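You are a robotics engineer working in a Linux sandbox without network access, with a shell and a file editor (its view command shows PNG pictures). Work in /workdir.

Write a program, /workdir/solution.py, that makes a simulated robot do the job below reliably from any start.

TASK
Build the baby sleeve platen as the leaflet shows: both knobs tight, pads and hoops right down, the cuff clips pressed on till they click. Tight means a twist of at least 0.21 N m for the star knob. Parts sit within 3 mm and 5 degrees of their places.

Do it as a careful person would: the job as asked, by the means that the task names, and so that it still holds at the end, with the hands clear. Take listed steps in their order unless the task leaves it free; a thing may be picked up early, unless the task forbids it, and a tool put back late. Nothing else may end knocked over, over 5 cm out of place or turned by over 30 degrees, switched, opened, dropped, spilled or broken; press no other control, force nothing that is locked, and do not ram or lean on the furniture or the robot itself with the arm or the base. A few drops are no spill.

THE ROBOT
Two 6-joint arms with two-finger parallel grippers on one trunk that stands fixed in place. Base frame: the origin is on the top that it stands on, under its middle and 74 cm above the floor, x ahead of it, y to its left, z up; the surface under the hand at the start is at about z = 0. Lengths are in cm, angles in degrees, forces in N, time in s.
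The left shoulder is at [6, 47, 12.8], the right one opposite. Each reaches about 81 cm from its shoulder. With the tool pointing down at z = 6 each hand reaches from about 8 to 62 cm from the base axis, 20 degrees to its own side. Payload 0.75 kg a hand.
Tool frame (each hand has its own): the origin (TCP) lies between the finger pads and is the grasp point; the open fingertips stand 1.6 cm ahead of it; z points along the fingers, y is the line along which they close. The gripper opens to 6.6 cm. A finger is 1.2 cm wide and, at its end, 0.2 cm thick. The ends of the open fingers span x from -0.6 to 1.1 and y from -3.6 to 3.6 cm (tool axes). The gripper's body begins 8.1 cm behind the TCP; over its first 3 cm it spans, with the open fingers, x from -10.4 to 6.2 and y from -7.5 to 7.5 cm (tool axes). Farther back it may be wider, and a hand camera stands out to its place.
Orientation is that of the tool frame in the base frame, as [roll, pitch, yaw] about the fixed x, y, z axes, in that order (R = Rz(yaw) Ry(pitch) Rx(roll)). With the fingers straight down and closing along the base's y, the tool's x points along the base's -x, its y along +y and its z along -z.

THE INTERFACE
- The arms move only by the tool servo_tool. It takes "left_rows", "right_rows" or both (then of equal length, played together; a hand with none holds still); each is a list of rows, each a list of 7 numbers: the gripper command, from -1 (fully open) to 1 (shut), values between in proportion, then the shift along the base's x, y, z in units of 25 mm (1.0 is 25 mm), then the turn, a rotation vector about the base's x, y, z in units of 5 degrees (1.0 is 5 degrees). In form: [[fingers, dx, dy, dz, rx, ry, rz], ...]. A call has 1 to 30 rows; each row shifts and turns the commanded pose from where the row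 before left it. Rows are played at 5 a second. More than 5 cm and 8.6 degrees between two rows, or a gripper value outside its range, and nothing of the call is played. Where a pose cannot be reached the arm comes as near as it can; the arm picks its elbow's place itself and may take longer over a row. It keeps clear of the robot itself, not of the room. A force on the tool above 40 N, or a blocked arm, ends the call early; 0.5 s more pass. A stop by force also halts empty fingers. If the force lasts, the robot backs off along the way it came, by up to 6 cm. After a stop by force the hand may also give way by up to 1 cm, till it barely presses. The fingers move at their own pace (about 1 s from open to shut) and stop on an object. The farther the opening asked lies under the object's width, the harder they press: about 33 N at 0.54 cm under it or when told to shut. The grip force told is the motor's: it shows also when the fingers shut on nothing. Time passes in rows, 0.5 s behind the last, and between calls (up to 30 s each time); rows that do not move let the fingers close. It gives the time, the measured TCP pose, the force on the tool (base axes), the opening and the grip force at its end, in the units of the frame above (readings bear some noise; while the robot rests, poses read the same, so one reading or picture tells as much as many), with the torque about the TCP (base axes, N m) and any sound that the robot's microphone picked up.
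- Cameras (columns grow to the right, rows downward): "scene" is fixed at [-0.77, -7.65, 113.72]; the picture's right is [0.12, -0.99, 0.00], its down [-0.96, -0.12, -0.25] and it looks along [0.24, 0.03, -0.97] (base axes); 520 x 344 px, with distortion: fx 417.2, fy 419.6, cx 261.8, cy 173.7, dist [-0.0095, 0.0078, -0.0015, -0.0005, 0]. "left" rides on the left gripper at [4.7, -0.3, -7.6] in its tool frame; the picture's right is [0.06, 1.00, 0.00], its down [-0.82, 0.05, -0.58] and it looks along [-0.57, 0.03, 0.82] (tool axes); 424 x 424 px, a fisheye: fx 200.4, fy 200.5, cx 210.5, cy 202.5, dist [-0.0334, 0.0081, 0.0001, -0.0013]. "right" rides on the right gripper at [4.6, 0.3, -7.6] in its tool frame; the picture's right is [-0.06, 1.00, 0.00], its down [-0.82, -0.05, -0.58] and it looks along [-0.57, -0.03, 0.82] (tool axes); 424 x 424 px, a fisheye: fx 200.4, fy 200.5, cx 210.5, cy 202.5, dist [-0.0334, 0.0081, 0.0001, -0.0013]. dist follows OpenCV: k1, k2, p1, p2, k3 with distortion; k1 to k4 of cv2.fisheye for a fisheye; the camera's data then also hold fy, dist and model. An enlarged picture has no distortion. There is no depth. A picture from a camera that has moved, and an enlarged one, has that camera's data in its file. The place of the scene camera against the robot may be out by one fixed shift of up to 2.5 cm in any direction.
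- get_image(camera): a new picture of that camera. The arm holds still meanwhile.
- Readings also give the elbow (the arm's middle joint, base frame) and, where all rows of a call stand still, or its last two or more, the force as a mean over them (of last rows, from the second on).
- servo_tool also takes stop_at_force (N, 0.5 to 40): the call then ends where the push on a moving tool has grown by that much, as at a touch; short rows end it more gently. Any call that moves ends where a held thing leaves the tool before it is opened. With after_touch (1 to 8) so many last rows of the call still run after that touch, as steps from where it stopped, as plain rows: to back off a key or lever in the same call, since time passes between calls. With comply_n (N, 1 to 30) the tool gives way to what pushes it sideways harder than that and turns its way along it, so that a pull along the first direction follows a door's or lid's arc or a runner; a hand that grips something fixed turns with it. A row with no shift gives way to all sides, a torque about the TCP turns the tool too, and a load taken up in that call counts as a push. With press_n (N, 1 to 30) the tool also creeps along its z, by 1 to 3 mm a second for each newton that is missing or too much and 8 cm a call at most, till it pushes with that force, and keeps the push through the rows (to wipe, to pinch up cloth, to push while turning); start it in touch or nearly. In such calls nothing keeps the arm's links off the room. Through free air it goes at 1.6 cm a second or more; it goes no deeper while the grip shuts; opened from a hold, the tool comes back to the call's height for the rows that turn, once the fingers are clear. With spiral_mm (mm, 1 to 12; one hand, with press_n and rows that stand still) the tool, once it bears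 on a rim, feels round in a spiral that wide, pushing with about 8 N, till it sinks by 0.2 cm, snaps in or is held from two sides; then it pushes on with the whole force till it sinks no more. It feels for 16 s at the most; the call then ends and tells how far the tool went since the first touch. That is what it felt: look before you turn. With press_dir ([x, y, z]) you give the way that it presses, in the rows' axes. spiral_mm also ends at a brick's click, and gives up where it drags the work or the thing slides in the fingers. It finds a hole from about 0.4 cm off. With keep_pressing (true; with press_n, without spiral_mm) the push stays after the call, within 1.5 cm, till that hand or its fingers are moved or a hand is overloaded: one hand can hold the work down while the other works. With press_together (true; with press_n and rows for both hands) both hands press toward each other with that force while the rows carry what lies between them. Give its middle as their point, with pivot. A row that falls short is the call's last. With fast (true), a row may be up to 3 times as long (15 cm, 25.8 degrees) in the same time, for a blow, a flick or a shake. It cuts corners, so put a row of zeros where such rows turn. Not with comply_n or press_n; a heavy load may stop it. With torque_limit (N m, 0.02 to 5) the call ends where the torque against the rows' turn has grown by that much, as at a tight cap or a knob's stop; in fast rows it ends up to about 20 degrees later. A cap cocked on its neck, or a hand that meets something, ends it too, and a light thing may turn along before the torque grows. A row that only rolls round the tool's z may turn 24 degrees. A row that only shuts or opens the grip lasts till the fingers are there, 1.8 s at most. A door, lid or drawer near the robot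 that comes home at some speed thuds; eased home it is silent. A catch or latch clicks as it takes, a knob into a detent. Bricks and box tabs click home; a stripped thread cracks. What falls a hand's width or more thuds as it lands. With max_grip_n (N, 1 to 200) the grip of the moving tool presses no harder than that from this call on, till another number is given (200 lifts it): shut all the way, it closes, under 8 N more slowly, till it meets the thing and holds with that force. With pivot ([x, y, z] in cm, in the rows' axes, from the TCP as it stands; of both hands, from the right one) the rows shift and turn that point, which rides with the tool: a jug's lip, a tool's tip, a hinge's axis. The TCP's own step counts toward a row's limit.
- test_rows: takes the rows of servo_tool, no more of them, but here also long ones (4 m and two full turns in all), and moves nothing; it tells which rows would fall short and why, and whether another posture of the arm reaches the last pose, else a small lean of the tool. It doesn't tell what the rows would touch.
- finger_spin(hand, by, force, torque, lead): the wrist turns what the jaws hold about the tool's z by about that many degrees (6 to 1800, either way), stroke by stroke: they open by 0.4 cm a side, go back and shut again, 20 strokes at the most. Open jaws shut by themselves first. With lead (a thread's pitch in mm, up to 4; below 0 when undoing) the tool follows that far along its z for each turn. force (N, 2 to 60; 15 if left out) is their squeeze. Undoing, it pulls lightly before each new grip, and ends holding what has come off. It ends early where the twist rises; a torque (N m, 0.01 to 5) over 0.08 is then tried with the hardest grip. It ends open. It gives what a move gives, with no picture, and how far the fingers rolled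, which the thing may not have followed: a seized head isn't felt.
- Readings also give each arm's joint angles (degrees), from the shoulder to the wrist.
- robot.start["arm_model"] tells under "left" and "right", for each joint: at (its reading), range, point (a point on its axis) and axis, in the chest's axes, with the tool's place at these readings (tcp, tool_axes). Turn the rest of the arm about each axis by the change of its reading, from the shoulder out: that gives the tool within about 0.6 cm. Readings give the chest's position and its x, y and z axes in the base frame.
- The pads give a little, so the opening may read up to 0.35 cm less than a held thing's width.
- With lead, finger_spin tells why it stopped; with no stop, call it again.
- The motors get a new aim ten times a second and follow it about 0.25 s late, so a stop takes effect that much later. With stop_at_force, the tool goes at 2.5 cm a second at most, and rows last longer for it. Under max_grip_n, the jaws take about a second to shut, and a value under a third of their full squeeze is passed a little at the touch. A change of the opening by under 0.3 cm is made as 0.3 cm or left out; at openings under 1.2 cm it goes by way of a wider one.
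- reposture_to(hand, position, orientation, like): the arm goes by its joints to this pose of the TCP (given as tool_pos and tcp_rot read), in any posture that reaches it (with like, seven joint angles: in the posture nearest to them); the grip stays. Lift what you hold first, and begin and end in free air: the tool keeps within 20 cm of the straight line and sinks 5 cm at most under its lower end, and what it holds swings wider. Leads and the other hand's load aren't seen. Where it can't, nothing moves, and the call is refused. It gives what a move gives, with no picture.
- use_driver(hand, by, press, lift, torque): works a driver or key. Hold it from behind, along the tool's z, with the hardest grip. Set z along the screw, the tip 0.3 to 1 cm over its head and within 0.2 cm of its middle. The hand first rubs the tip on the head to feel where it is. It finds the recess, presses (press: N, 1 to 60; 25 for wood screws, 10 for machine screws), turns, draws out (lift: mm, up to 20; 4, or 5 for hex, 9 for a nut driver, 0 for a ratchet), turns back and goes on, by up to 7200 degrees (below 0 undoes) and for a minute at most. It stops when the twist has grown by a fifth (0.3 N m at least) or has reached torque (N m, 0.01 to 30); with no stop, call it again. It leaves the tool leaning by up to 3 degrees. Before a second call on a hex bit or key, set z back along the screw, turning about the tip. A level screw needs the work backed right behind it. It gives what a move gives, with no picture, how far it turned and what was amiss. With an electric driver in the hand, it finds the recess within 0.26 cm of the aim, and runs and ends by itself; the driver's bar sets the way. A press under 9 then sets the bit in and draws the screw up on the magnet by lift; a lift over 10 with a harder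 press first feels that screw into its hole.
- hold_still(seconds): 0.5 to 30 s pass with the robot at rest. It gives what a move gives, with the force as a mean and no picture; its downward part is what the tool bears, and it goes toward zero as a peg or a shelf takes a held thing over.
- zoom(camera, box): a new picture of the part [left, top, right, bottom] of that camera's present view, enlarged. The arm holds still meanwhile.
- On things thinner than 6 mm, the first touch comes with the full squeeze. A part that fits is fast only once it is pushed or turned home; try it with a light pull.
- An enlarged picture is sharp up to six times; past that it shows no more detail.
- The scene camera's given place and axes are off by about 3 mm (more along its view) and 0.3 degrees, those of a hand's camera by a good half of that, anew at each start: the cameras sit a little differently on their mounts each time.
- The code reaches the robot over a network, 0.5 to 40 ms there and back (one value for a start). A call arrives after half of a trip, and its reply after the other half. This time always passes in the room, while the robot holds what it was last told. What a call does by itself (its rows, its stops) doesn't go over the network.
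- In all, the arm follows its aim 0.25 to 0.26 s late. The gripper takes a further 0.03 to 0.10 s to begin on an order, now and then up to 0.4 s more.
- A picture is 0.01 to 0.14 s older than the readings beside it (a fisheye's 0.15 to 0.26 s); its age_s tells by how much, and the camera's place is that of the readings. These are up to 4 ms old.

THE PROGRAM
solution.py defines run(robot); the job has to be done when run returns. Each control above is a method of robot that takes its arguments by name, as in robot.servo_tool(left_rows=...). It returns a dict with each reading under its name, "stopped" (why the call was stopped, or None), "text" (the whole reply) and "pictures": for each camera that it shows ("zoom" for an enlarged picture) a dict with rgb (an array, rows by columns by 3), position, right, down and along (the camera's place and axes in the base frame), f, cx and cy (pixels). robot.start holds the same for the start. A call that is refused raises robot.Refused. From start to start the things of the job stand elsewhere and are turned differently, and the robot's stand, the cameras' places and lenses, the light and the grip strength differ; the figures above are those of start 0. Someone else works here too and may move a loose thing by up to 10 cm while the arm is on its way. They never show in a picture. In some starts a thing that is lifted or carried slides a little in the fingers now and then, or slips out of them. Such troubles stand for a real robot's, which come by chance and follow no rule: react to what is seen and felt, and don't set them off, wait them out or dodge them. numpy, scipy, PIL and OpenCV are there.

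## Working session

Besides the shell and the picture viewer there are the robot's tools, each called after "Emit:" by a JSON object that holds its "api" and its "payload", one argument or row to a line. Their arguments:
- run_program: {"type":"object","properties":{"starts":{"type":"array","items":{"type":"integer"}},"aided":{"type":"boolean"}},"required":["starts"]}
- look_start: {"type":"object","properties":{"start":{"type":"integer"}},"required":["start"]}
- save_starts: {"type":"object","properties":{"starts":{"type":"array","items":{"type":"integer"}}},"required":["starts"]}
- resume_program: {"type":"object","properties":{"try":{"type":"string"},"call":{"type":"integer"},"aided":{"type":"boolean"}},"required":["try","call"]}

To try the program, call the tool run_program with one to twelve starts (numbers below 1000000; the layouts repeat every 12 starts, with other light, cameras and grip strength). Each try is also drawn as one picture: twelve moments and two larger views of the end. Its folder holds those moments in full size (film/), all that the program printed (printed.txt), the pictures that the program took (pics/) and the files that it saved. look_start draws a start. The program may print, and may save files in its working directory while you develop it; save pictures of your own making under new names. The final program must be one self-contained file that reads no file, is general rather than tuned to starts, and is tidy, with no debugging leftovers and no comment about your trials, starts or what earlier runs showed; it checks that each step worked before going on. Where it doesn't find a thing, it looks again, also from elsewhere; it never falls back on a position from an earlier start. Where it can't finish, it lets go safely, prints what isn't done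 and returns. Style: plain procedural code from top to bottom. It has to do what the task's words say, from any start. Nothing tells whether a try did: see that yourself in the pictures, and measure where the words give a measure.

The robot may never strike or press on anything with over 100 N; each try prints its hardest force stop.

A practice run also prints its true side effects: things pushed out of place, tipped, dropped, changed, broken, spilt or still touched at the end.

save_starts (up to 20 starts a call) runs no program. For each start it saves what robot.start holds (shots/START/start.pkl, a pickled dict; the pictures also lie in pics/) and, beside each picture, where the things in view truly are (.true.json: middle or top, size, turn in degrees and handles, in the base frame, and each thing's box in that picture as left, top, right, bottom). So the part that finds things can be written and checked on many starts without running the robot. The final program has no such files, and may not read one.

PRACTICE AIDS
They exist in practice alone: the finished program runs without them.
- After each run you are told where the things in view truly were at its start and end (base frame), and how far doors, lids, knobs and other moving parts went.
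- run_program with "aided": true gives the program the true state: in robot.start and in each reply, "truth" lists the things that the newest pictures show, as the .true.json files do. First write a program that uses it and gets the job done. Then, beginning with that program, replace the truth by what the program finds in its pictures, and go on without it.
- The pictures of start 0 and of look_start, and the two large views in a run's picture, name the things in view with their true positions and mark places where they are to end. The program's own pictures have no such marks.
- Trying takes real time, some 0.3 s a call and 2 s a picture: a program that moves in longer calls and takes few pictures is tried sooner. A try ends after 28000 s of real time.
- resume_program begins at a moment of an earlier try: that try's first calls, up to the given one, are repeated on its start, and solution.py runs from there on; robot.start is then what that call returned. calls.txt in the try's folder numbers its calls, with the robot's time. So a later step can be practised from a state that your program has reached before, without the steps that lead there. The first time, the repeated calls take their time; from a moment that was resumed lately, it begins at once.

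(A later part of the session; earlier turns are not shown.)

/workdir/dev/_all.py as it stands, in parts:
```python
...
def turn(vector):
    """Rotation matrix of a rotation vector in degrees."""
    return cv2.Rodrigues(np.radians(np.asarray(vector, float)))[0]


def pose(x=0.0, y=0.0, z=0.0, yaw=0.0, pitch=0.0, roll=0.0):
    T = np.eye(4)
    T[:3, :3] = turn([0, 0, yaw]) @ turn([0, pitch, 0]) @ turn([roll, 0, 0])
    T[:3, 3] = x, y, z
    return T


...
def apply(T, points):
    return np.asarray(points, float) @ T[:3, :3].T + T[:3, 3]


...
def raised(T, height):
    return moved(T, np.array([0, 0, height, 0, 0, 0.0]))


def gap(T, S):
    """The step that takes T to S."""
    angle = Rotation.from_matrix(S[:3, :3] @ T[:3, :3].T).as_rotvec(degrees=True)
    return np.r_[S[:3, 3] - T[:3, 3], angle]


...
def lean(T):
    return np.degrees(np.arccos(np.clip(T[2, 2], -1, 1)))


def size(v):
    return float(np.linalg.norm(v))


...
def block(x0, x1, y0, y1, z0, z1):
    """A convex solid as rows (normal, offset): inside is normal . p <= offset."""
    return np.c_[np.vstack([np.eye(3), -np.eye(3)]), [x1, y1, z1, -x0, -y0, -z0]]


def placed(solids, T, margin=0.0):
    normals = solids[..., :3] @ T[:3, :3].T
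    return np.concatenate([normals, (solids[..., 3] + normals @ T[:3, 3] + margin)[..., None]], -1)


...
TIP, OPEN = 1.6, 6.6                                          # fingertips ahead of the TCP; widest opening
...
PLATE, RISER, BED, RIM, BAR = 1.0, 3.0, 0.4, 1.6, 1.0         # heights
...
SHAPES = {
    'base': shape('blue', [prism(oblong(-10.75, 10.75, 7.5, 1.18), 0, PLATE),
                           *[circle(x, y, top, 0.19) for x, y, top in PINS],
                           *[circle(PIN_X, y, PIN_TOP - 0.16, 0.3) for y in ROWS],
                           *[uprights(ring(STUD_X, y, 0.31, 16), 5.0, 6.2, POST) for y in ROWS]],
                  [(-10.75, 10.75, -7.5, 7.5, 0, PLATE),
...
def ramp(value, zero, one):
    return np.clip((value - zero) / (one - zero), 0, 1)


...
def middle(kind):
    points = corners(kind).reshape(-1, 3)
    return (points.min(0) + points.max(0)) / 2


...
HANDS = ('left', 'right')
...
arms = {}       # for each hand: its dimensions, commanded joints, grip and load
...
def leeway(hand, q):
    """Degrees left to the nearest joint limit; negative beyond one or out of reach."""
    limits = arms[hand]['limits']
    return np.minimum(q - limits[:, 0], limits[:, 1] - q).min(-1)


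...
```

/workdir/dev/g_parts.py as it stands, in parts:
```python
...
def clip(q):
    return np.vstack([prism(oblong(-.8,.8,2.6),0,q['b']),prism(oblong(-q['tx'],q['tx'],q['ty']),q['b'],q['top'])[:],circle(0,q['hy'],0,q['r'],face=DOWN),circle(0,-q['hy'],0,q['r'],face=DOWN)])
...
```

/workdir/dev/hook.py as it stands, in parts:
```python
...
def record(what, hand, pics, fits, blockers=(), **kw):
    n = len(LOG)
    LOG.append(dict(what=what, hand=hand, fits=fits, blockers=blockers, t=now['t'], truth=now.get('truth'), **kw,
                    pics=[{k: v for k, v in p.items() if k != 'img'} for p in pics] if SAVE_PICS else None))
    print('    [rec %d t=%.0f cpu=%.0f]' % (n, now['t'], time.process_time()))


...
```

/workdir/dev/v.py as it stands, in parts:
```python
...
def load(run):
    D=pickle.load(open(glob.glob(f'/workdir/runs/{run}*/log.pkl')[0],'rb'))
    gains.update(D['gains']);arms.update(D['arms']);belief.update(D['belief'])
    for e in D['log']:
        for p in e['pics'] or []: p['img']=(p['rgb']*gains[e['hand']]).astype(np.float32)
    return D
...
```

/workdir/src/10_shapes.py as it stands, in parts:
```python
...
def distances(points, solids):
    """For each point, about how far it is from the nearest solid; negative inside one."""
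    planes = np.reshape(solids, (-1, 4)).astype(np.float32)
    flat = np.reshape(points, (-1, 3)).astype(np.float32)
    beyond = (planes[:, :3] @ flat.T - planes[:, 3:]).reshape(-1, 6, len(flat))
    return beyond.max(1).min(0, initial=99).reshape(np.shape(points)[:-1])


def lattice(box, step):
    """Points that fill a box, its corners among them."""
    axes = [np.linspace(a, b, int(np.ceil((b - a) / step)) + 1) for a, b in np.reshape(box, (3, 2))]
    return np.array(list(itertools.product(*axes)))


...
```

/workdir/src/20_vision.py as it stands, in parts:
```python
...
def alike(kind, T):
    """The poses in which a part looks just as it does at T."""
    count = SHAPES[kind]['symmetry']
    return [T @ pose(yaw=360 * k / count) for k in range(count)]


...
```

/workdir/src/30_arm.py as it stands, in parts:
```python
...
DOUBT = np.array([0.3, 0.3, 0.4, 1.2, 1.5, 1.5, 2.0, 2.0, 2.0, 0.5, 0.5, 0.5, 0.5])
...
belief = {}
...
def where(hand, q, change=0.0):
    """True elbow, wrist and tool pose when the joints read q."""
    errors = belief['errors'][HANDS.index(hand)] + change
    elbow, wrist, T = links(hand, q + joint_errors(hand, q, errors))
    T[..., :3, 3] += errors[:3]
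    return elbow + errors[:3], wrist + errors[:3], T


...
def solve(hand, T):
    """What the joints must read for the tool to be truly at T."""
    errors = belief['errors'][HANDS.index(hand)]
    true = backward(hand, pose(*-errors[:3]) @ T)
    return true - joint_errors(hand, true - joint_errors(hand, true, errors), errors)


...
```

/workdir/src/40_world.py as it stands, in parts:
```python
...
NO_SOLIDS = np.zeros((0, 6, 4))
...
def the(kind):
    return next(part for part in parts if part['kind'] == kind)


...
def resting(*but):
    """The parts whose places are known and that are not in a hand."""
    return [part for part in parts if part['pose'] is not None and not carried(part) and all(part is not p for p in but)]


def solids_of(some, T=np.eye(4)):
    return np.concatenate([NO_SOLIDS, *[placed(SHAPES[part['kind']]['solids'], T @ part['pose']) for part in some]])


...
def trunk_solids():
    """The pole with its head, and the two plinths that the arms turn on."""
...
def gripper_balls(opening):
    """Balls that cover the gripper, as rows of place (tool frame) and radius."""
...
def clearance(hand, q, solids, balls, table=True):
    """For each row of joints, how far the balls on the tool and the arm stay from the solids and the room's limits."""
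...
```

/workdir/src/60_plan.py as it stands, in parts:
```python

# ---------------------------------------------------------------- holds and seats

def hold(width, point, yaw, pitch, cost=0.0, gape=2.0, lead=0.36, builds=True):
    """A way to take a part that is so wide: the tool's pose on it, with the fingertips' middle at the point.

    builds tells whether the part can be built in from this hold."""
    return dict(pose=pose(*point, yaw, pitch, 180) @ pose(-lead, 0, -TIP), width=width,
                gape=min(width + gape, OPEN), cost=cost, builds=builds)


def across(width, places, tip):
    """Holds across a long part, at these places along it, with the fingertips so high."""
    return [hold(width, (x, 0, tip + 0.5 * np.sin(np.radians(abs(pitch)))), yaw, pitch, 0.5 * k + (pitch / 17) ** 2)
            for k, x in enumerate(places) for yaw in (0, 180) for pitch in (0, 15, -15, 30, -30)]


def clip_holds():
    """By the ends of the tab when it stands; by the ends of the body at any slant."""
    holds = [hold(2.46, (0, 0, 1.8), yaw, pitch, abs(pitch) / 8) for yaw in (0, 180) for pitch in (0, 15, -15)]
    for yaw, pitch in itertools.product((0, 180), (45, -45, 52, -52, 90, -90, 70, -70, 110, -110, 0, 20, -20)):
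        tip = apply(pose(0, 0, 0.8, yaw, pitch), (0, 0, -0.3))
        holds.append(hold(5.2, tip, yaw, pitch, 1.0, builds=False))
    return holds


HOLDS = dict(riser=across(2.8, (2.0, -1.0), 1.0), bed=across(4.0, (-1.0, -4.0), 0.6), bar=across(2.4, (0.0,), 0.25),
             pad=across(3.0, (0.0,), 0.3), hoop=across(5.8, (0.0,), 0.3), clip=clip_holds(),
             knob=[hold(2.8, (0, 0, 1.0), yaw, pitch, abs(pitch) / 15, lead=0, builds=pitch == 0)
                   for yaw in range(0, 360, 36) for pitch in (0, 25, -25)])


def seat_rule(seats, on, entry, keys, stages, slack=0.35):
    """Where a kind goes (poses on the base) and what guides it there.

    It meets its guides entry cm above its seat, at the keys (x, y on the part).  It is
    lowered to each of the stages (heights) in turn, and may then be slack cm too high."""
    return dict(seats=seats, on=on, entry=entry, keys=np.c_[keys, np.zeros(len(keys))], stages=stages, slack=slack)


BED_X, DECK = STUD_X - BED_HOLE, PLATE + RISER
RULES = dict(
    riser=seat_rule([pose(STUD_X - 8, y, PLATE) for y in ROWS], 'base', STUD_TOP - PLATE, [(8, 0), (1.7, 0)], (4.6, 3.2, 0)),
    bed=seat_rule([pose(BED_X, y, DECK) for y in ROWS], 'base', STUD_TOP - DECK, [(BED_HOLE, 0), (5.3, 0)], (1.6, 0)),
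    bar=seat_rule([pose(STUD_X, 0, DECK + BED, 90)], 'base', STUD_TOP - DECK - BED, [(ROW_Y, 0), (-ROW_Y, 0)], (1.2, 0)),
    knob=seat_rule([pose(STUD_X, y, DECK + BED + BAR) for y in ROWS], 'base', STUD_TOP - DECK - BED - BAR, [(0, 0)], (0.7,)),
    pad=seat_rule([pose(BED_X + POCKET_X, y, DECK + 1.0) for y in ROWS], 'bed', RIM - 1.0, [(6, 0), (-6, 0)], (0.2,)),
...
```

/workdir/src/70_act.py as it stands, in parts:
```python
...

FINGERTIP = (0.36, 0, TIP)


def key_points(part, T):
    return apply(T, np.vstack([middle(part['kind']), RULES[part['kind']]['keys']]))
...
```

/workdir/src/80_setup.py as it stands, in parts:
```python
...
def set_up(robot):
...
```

```bash
cd /workdir; cp -r src dev/src_ctx3; python3 - <<'E'
s=open('src/60_plan.py').read()
head='''

# ---------------------------------------------------------------- holds and seats

FINGERTIP = (0.36, 0, TIP)      # the middle between the fingertips, in the tool frame


def hold(width, point, yaw, pitch, cost=0.0, gape=2.0, lead=0.36, builds=True):
    """A way to take a part that is so wide: the tool's pose on it, with the fingertips' middle at the point.

    builds tells whether the part can be built in from this hold."""
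    return dict(pose=pose(*point, yaw, pitch, 180) @ pose(-lead, 0, -TIP), width=width,
                gape=min(width + gape, OPEN), cost=cost, builds=builds)


def across(width, tip, places, ends=()):
    """Holds across a long part, with the fingertips so high: at places along it, and near its ends to move it."""
    return [hold(width, (x, 0, tip + 0.5 * np.sin(np.radians(abs(pitch)))), yaw, pitch, 0.7 * k + (pitch / 17) ** 2,
                 1.6, builds=x in places and abs(pitch) <= 30)
            for k, x in enumerate(places + ends) for yaw in (0, 180) for pitch in (0, 15, -15, 30, -30, 42, -42)]


def clip_holds():
    """By the ends of the tab when it stands; by the ends of the body at any slant."""
    holds = [hold(2.46, (0, 0, 1.8), yaw, pitch, abs(pitch) / 8) for yaw in (0, 180) for pitch in (0, 15, -15)]
    for yaw, pitch in itertools.product((0, 180), (45, -45, 52, -52, 38, -38, 90, -90, 70, -70, 110, -110, 0, 20, -20)):
        tip = apply(pose(0, 0, 0.8, yaw, pitch), (0, 0, -0.3))
        holds.append(hold(5.2, tip, yaw, pitch, 1.0, builds=False))
    return holds


HOLDS = dict(riser=across(2.8, 1.0, (2.0, -1.0), (6.0, -6.0)), bed=across(4.0, 0.6, (-1.0, -4.0), (2.0, -8.0)),
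             bar=across(2.4, 0.25, (0.0,), (4.0, -4.0)), pad=across(3.0, 0.3, (0.0,), (4.5, -4.5)),
             hoop=across(5.8, 0.3, (0.0,), (4.5, -4.5)), clip=clip_holds(),
             knob=[hold(2.8, (0, 0, 1.0), yaw, pitch, (pitch / 20) ** 2, lead=0, builds=pitch == 0)
                   for yaw in range(0, 360, 72) for pitch in (0, 20, -20, 40, -40)])


def rakes(top, sides):
    """Ways to draw a part along with the open fingertips behind it.

    Each side is the middle of an edge and the direction into the part.  A rake is the
    tool's pose RUN_UP cm short of touching, and that direction."""
    ways = []
    for (x, y, inward), slant, flip, along in itertools.product(sides, (0, 15, 30, 42, 50), (0, 180), (0, 2.2, -2.2)):
        low = max(top - 1.1, 0.35)
        behind = RUN_UP + (top - low) * np.tan(np.radians(slant + 14))
        corner = pose(x, y, 0, inward) @ pose(-behind, along, low, pitch=slant) @ pose(yaw=flip, roll=180)
        ways.append(dict(pose=corner @ pose(0.13 if flip else -0.86, 0, -TIP), cost=(slant / 30) ** 2 + abs(along) / 2,
                         direction=turn([0, 0, inward])[:, 0]))
    return ways


def long_sides(x, half):
    return [(x, -half, 90), (x, half, -90)]


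RUN_UP = 0.8
RAKES = dict(base=rakes(PLATE, long_sides(0, 7.5) + [(-10.75, 0, 0), (10.75, 0, 180)]), riser=rakes(RISER, long_sides(0, 1.4)),
             bed=rakes(RIM, long_sides(-2.5, 2.0)), bar=rakes(BAR, long_sides(0, 1.2)), pad=rakes(0.9, long_sides(0, 1.5)),
             hoop=rakes(1.3, long_sides(0, 2.9)), knob=[], clip=[])


'''
mid=s[s.index("def seat_rule("):s.index("BUILT = ")]
tail='''ORDER = list(RULES)
OVER = 8.0              # height of the hand over its work when it travels


def loose(kind):
    return [part for part in resting() if part['kind'] == kind and part['seat'] is None]


def built(kind):
    return [part for part in parts if part['kind'] == kind and part['seat'] is not None]


def free_seats(kind):
    return [seat for seat in RULES[kind]['seats'] if all(size(gap(seat, part['seat'])[:3]) > 2 for part in built(kind))]


def support_of(kind, seat, among=parts):
    supports = [part for part in among if part['kind'] == RULES[kind]['on'] and (part['kind'] == 'base' or part['seat'] is not None)]
    return min(supports, key=lambda part: 0 if part['seat'] is None else abs(part['seat'][1, 3] - seat[1, 3]))


def platen(site, before):
    """The platen as it will stand at the site when the turn of this kind comes."""
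    return [dict(kind='base', pose=site, seat=None)] + [dict(kind=kind, pose=site @ seat, seat=seat)
                                                        for kind in ORDER[:ORDER.index(before)] for seat in RULES[kind]['seats']]


# ---------------------------------------------------------------- planning

setbacks = {}           # how often each hand has failed with each hold of each kind


def pose_costs(hand, poses, opening, solids, touched=NO_SOLIDS):
    """How awkward each tool pose is, with the way down to it; infinite where it can't be taken.

    Only the fingertips may come near the table and the touched solids."""
    q, over = solve(hand, poses), solve(hand, pose(z=OVER) @ poses)
    free = np.minimum(leeway(hand, q), leeway(hand, over))
    good = (free > 1.0) & (poses[:, 2, 2] < -0.55)
    costs = np.full(len(poses), np.inf)
    if good.any():
        balls = gripper_balls(opening)
        room = np.min([clearance(hand, q[good], solids, balls, table=False), clearance(hand, over[good], solids, balls) - 1,
                       clearance(hand, q[good], touched, balls[balls[:, 3] > 0.2])], 0)
        stretch = np.linalg.norm(poses[good, :3, 3] - arms[hand]['shoulder'], axis=1)
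        costs[good] = np.where(room > 0.2, 3 * ramp(room, 1.5, 0) + 4 * ramp(free[good], 8, 0) ** 2 + stretch / 25, np.inf)
    return costs


def hold_costs(kind, poses, solids, touched=NO_SOLIDS, building=False):
    """Costs of holding a part at each of the poses: an array by pose, hand and hold."""
    poses = np.reshape(poses, (-1, 4, 4))
    costs = np.full((len(poses), 2, len(HOLDS[kind])), np.inf)
    for (i, hand), (k, way) in itertools.product(enumerate(HANDS), enumerate(HOLDS[kind])):
        if len(poses) and (way['builds'] or not building):
            costs[:, i, k] = (pose_costs(hand, poses @ way['pose'], way['gape'], solids, touched)
                              + way['cost'] * (1 if building else 0.3) + setbacks.get((kind, hand, k), 0))
    return costs


def fixed_solids(*but):
    return np.concatenate([solids_of(resting(*but)), trunk_solids()])


def seat_costs(part, seat, site):
    """Costs of building a part in at a seat: an array by the seat's equal poses, hand and hold."""
    kind = part['kind']
    standing = platen(site, kind)
    support = support_of(kind, seat, standing)
    others = [other_part for other_part in standing if other_part is not support] + built(kind)
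    solids = np.concatenate([solids_of(others), solids_of([the('leaflet')] if the('leaflet')['pose'] is not None else []), trunk_solids()])
    return hold_costs(kind, alike(kind, raised(site @ seat, RULES[kind]['stages'][-1])), solids, solids_of([support]), building=True)


def hulls_at(kind, poses):
    return np.einsum('...hi,pi->...ph', poses[..., :3, :3], SHAPES[kind]['hull']) + poses[..., None, :3, 3]


def footprint(site):
    """The room over the table that the finished platen takes, and that the base passes on its way there."""
    return np.array([placed(block(-16.5, 10.75, -7.7, 7.7, -1, 8), site), placed(block(-10.75, 10.75, -7.5, 7.5, -1, 8), the('base')['pose'])])


def free_places(part, site):
    """A spread of poses at which a part can be put down, away from other parts and the platen's site."""
    kind, shape = part['kind'], SHAPES[part['kind']]
    solids = np.concatenate([fixed_solids(part), placed(footprint(site), pose(), 1.5)])
    spots = lattice((15, 51, -48, 48, 0, 0), 3)
    turns = np.array([pose(yaw=yaw) @ rest @ pose(*-middle(kind) * (1, 1, 0))
                      for rest in shape['rests'] for yaw in range(0, 360 // shape['symmetry'] * len(shape['rests']), 30)])
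    poses = np.array([pose(*spot) for spot in spots])[:, None] @ turns
    room = np.array([distances(hull, solids).min(-1) for hull in hulls_at(kind, poses)])
    liking = room.clip(max=5) - np.abs(spots[:, :1] - 32) / 30
    chosen = []
    for x, y in itertools.product((21, 33, 45), range(-42, 43, 12)):
        near = np.nonzero((np.abs(spots[:, :2] - (x, y)) <= 6).all(1))[0]
        chosen += [poses[near[s], t] for t, s in enumerate(liking[near].argmax(0)) if room[near[s], t] > 1.2]
    return np.reshape(chosen, (-1, 4, 4))


def best_carry(part, total, targets, final):
    """The cheapest of the carries, whose costs are given by target, hand and hold."""
    k, i, j = np.unravel_index(total.argmin(), total.shape)
    return dict(cost=total.min(), part=part, hand=HANDS[i], hold=j, target=targets[k], final=final)


def plan_direct(part, seat, site):
    """The carry that takes a part straight to a seat."""
    total = hold_costs(part['kind'], part['pose'], fixed_solids(part))[0] + seat_costs(part, seat, site)
    return best_carry(part, total, alike(part['kind'], seat), True)


def plan_staged(part, site, taking):
    """The carry to a place on the table from which the part gets to a seat best; taking are the holds' first costs."""
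    kind, places = part['kind'], free_places(part, site)
    if not len(places) or taking.min() == np.inf:
        return dict(cost=np.inf)
    there = hold_costs(kind, places, np.concatenate([fixed_solids(part), solids_of(platen(site, kind))]))
    onward = np.min([seat_costs(part, seat, site).min(0) for seat in free_seats(kind)], 0)
    for _ in range(3):
        from_place = np.minimum((there + onward).min((1, 2)) + 8, 100)
        by_place = there + from_place[:, None, None]
        onward = np.minimum(onward, by_place.min(0))
    return best_carry(part, taking + by_place, places, False)


def plan_rake(part, judge, solids):
    """The best way to draw a part along the table past the solids; judge gives the costs of an array of its poses."""
    kind, lengths, best = part['kind'], np.array([1.5, 2.5, 3.5, 4.5, 6, 8, 11, 14]), dict(cost=np.inf)
    own = solids_of([part])
    for direction, ways in itertools.groupby(RAKES[kind], key=lambda way: tuple(way['direction'])):
        ways, forth = list(ways), part['pose'][:3, :3] @ direction
        ends = np.array([pose(*forth * length) @ part['pose'] for length in lengths])
        room = distances(hulls_at(kind, ends), solids).min(-1)
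        clear = np.minimum.accumulate(room) > min(0.7, distances(hulls_at(kind, part['pose']), solids).min())
        outcome = np.where(clear, judge(ends) + 2 * ramp(room, 2.5, 0.5) + lengths / 6, np.inf)
        for hand, way in itertools.product(HANDS, ways):
            start = part['pose'] @ way['pose']
            first = pose_costs(hand, start[None], OPEN, solids, own)[0] + way['cost'] + setbacks.get((kind, hand, 'rake'), 0)
            if first + outcome.min() < best['cost']:
                last = pose_costs(hand, np.array([pose(*forth * (length + RUN_UP)) @ start for length in lengths]), OPEN, solids)
                total = first + outcome + 0.3 * np.maximum.accumulate(last)
                if total.min() < best['cost']:
                    best = dict(cost=total.min(), part=part, hand=hand, hold='rake', rake=way,
                                length=lengths[total.argmin()], target=ends[total.argmin()])
    return best


def plan_fetch(part, site):
    """A move that gets a loose part out of the way, or to where it can be built in from."""
    kind, solids = part['kind'], fixed_solids(part)
    plan = plan_staged(part, site, hold_costs(kind, part['pose'], solids)[0])
    if plan['cost'] < np.inf:
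        return plan

    def judge(poses):
        gain = poses[:, 0, 3] - part['pose'][0, 3]
        return np.minimum(hold_costs(kind, poses, solids).min((1, 2)), np.where(gain > 1, 40 - gain, np.inf))
    return plan_rake(part, judge, solids)


def site_costs(sites):
    """For each of an array of poses of the base, the cost of the seat that is hardest to reach."""
    costs = []
    for kind in ORDER:
        for seat in RULES[kind]['seats']:
            goals = sites[:, None] @ np.array(alike(kind, seat))
            costs.append(hold_costs(kind, goals, trunk_solids(), building=True).reshape(len(sites), -1).min(1))
    return np.max(costs, 0)


def plan_site():
    """The move that the base needs for all its seats to be within reach, or None."""
    base = the('base')
    present = site_costs(base['pose'][None])[0]
    print('  site', round(present, 1))  # dev
    if present < 7.5 or built('riser'):
        return None

    def judge(sites):
        gain = sites[:, 0, 3] - base['pose'][0, 3]
        return np.minimum(2 * site_costs(sites), np.where(gain > 1, 60 - gain, np.inf))
    plan = plan_rake(base, judge, trunk_solids())
    return plan if plan['cost'] < 2 * present + 5 else None


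def in_the_way(part, site):
    """Whether a loose part lies where the platen will be, or would be hard to take beside it."""
    kind = part['kind']
    room = distances(hulls_at(kind, part['pose']), footprint(site)).min()
    if room > 8 or (kind == 'riser' and site is the('base')['pose']):
        return False
    solids = fixed_solids(part, the('base'))
    alone, beside = (hold_costs(kind, part['pose'], np.concatenate([solids, more])).min()
                     for more in (NO_SOLIDS, solids_of(platen(site, kind))))
    return room < 0.8 or beside > alone + 4


def cheapest(plans):
    return min(plans, key=lambda plan: plan['cost'], default=dict(cost=np.inf))


def plan_move(kind):
    """The next move, when it is the turn of this kind."""
    siting = plan_site() if kind == 'riser' else None
    site = the('base')['pose'] if siting is None else siting['target']
    if siting or (kind == 'bed' and not built('bed')):
        for part in [part for other_kind in ORDER for part in loose(other_kind) if in_the_way(part, site)]:
            plan = plan_fetch(part, site)
            if plan['cost'] < np.inf:
                return plan
    if siting:
        return siting
    plans = [plan_direct(part, seat, site) for part in loose(kind) for seat in free_seats(kind)]
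    costs = np.minimum([plan['cost'] for plan in plans], 50)
    print('  plan', kind, costs.round(1))  # dev
    if costs.min() < 50:
        return plans[np.argmin(costs + 0.9 * costs[::-1] * (len(costs) == 4))]
    return cheapest(plan_fetch(part, site) for part in loose(kind))
'''
open('src/60_plan.py','w').write(head+mid+tail)
s=open('src/70_act.py').read()
s=s.replace("FINGERTIP = (0.36, 0, TIP)\n\n\n","")
open('src/70_act.py','w').write(s)
E
cat > dev/sim.py <<'E'
# offline planner test: sim.py [layouts...]
import sys,glob,pickle,json,time,os
src=''.join(open(f).read() for f in sorted(glob.glob('/workdir/src/[0-9]*.py')))
src='\n'.join(l for l in src.split('\n') if not l.endswith('# dev') or (os.environ.get('V') and 'record(' not in l))
exec(compile(src,'/workdir/dev/_all.py','exec'));open('/workdir/dev/_all.py','w').write(src)
np.set_printoptions(suppress=True,precision=1,linewidth=200)
class R: pass
def layout(k):
    T={}
    for f in glob.glob(f'/workdir/shots/{k}/pics/*.true.json'):
        for t in json.load(open(f))['things']: T[(t['name'],tuple(t['centre']))]=t
    out=[]
    for t in T.values():
        kind=t['name'].split()[-1]
        if kind=='shirt': continue
        S=pose(yaw=t['yaw']+(90 if kind=='bar' else 0))@SHAPES[kind]['rests'][int(t['tilt']>45)]
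        S[:2,3]+=np.array(t['centre'][:2])-apply(S,middle(kind))[:2]
        if kind=='leaflet': S=pose(*t['centre'][:2],0,t['yaw'])@pose(0,-9.65)
        out.append((kind,S))
    if not any(k=='leaflet' for k,_ in out): out.append(('leaflet',pose(55,0,0,-90)))
    return out
def simulate(things,seed=None,start=0):
    r=R();r.start=pickle.load(open(f'/workdir/shots/{start}/start.pkl','rb'));set_up(r);setbacks.clear()
    rng=np.random.default_rng(seed)
    if seed is not None:
        belief['errors']=rng.normal(size=(2,13))*DOUBT*np.r_[1,1,1,.7,.7,.7,1,1,1,.5,.5,.5,.5]
    for kind,S in things: next(p for p in parts if p['kind']==kind and p['pose'] is None)['pose']=S
    for p in parts:
        if p['pose'] is None: p['pose']=pose(35,45) # unseen
    log=[];t0=time.process_time()
    for n in range(40):
        kind=next((k for k in ORDER if free_seats(k)),None)
        if kind is None: return True,log,time.process_time()-t0
        plan=plan_move(kind)
        if plan['cost']==np.inf: log.append('STUCK %s %s'%(kind,[p['pose'][:2,3] for p in loose(kind)]));break
        p=plan['part']
        if 'rake' in plan:
            log.append('RAKE %s %s %.1f@%d (%.0f)'%(p['kind'],plan['hand'][0],plan['length'],180-lean(plan['rake']['pose']),plan['cost']));p['pose']=plan['target']
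        elif plan['final']:
            p.update(seat=plan['target'],pose=the('base')['pose']@plan['target']);log.append('%s%s%.0f'%(p['kind'],plan['hand'][0].upper(),plan['cost']))
        else:
            log.append('[%s %s %d,%d (%.0f)]'%(p['kind'],plan['hand'][0],*plan['target'][:2,3],plan['cost']));p['pose']=plan['target']
    return False,log,time.process_time()-t0
if __name__=='__main__':
    for a in sys.argv[1:]:
        k=int(a);ok,log,t=simulate(layout(k%12),None if k<12 else k)
        print(k,'OK' if ok else 'FAIL','%.0fs'%t,' '.join(log),flush=True)
E
export OMP_NUM_THREADS=1 OPENBLAS_NUM_THREADS=1; (python3 dev/sim.py 0 1 2 3 4 5 > /tmp/a.txt 2>&1 & python3 dev/sim.py 6 7 8 9 10 11 > /tmp/b.txt 2>&1; wait); cat /tmp/a.txt /tmp/b.txt
```

```text
0 FAIL 8s [pad r 15,-27 (13)] RAKE base r 8.0@30 (11) riserL3 RAKE riser r 6.0@41 (44) STUCK riser [array([  7.2, -24.7])]
1 OK 12s riserL3 riserR4 bedL6 [bed r 30,-15 (20)] bedL9 barL11 knobL3 knobL3 padL6 padL8 hoopR6 hoopL7 [clip r 36,0 (16)] clipL4 [clip l 27,34 (25)] [clip l 27,36 (14)] clipL3
2 FAIL 2s riserL5 RAKE riser r 2.5@41 (44) STUCK riser [array([  6.6, -26.1])]
3 OK 12s riserR3 riserL3 bedL3 RAKE bed r 4.5@30 (5) [bed r 24,-36 (15)] bedR4 barL7 knobL3 knobR4 padL7 RAKE pad r 2.5@14 (8) padR6 hoopL4 hoopR6 [clip l 27,36 (14)] clipL3 [clip r 25,-48 (24)] [clip r 27,-48 (14)] clipR3
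4 FAIL 2s riserR4 riserL6 bedR11 STUCK bed [array([ 3.3, 22.7])]
5 OK 11s riserL3 riserR5 [pad l 27,39 (15)] bedR5 bedL5 barR11 knobR3 [knob l 39,-3 (16)] knobR4 padL3 padR8 hoopL4 hoopR5 [clip r 27,-48 (14)] clipR3 [clip l 25,35 (29)] [clip l 27,36 (16)] clipL5
6 OK 10s riserR3 riserL4 bedR5 [bed l 24,45 (15)] bedL5 barR5 knobR3 knobL3 padR5 padL8 hoopR4 hoopL8 [clip r 27,-48 (14)] clipR3 [clip l 27,36 (15)] clipL3
7 FAIL 10s [bed l 21,36 (13)] [pad r 21,-24 (14)] RAKE base l 8.0@41 (12) riserR5 STUCK riser [array([ 7. , 26.5])]
8 OK 13s riserR4 riserL8 [pad l 27,48 (13)] RAKE bed l 3.5@30 (6) bedL4 [bed r 21,-36 (15)] bedR4 barL9 knobR3 knobL8 padL2 padL6 hoopL3 hoopR8 [clip l 27,36 (14)] clipL3 [clip r 27,-48 (15)] clipR4
9 FAIL 1s riserR3 STUCK riser [array([9.3, 5.1])]
10 FAIL 4s riserR3 RAKE riser l 4.5@30 (5) riserL7 [bed l 24,42 (13)] bedL3 STUCK bed [array([  3.7, -22.8])]
11 OK 22s [riser l 33,36 (14)] [pad r 27,-48 (14)] [pad r 24,-36 (15)] RAKE base l 11.0@41 (12) riserL3 riserR5 bedL3 bedR4 barL6 knobL3 [knob r 15,0 (28)] [knob l 27,36 (15)] knobL3 padR3 padR3 hoopR3 hoopL4 [clip l 27,36 (14)] clipL3 [clip r 48,0 (28)] [clip l 27,36 (15)] clipL3
```

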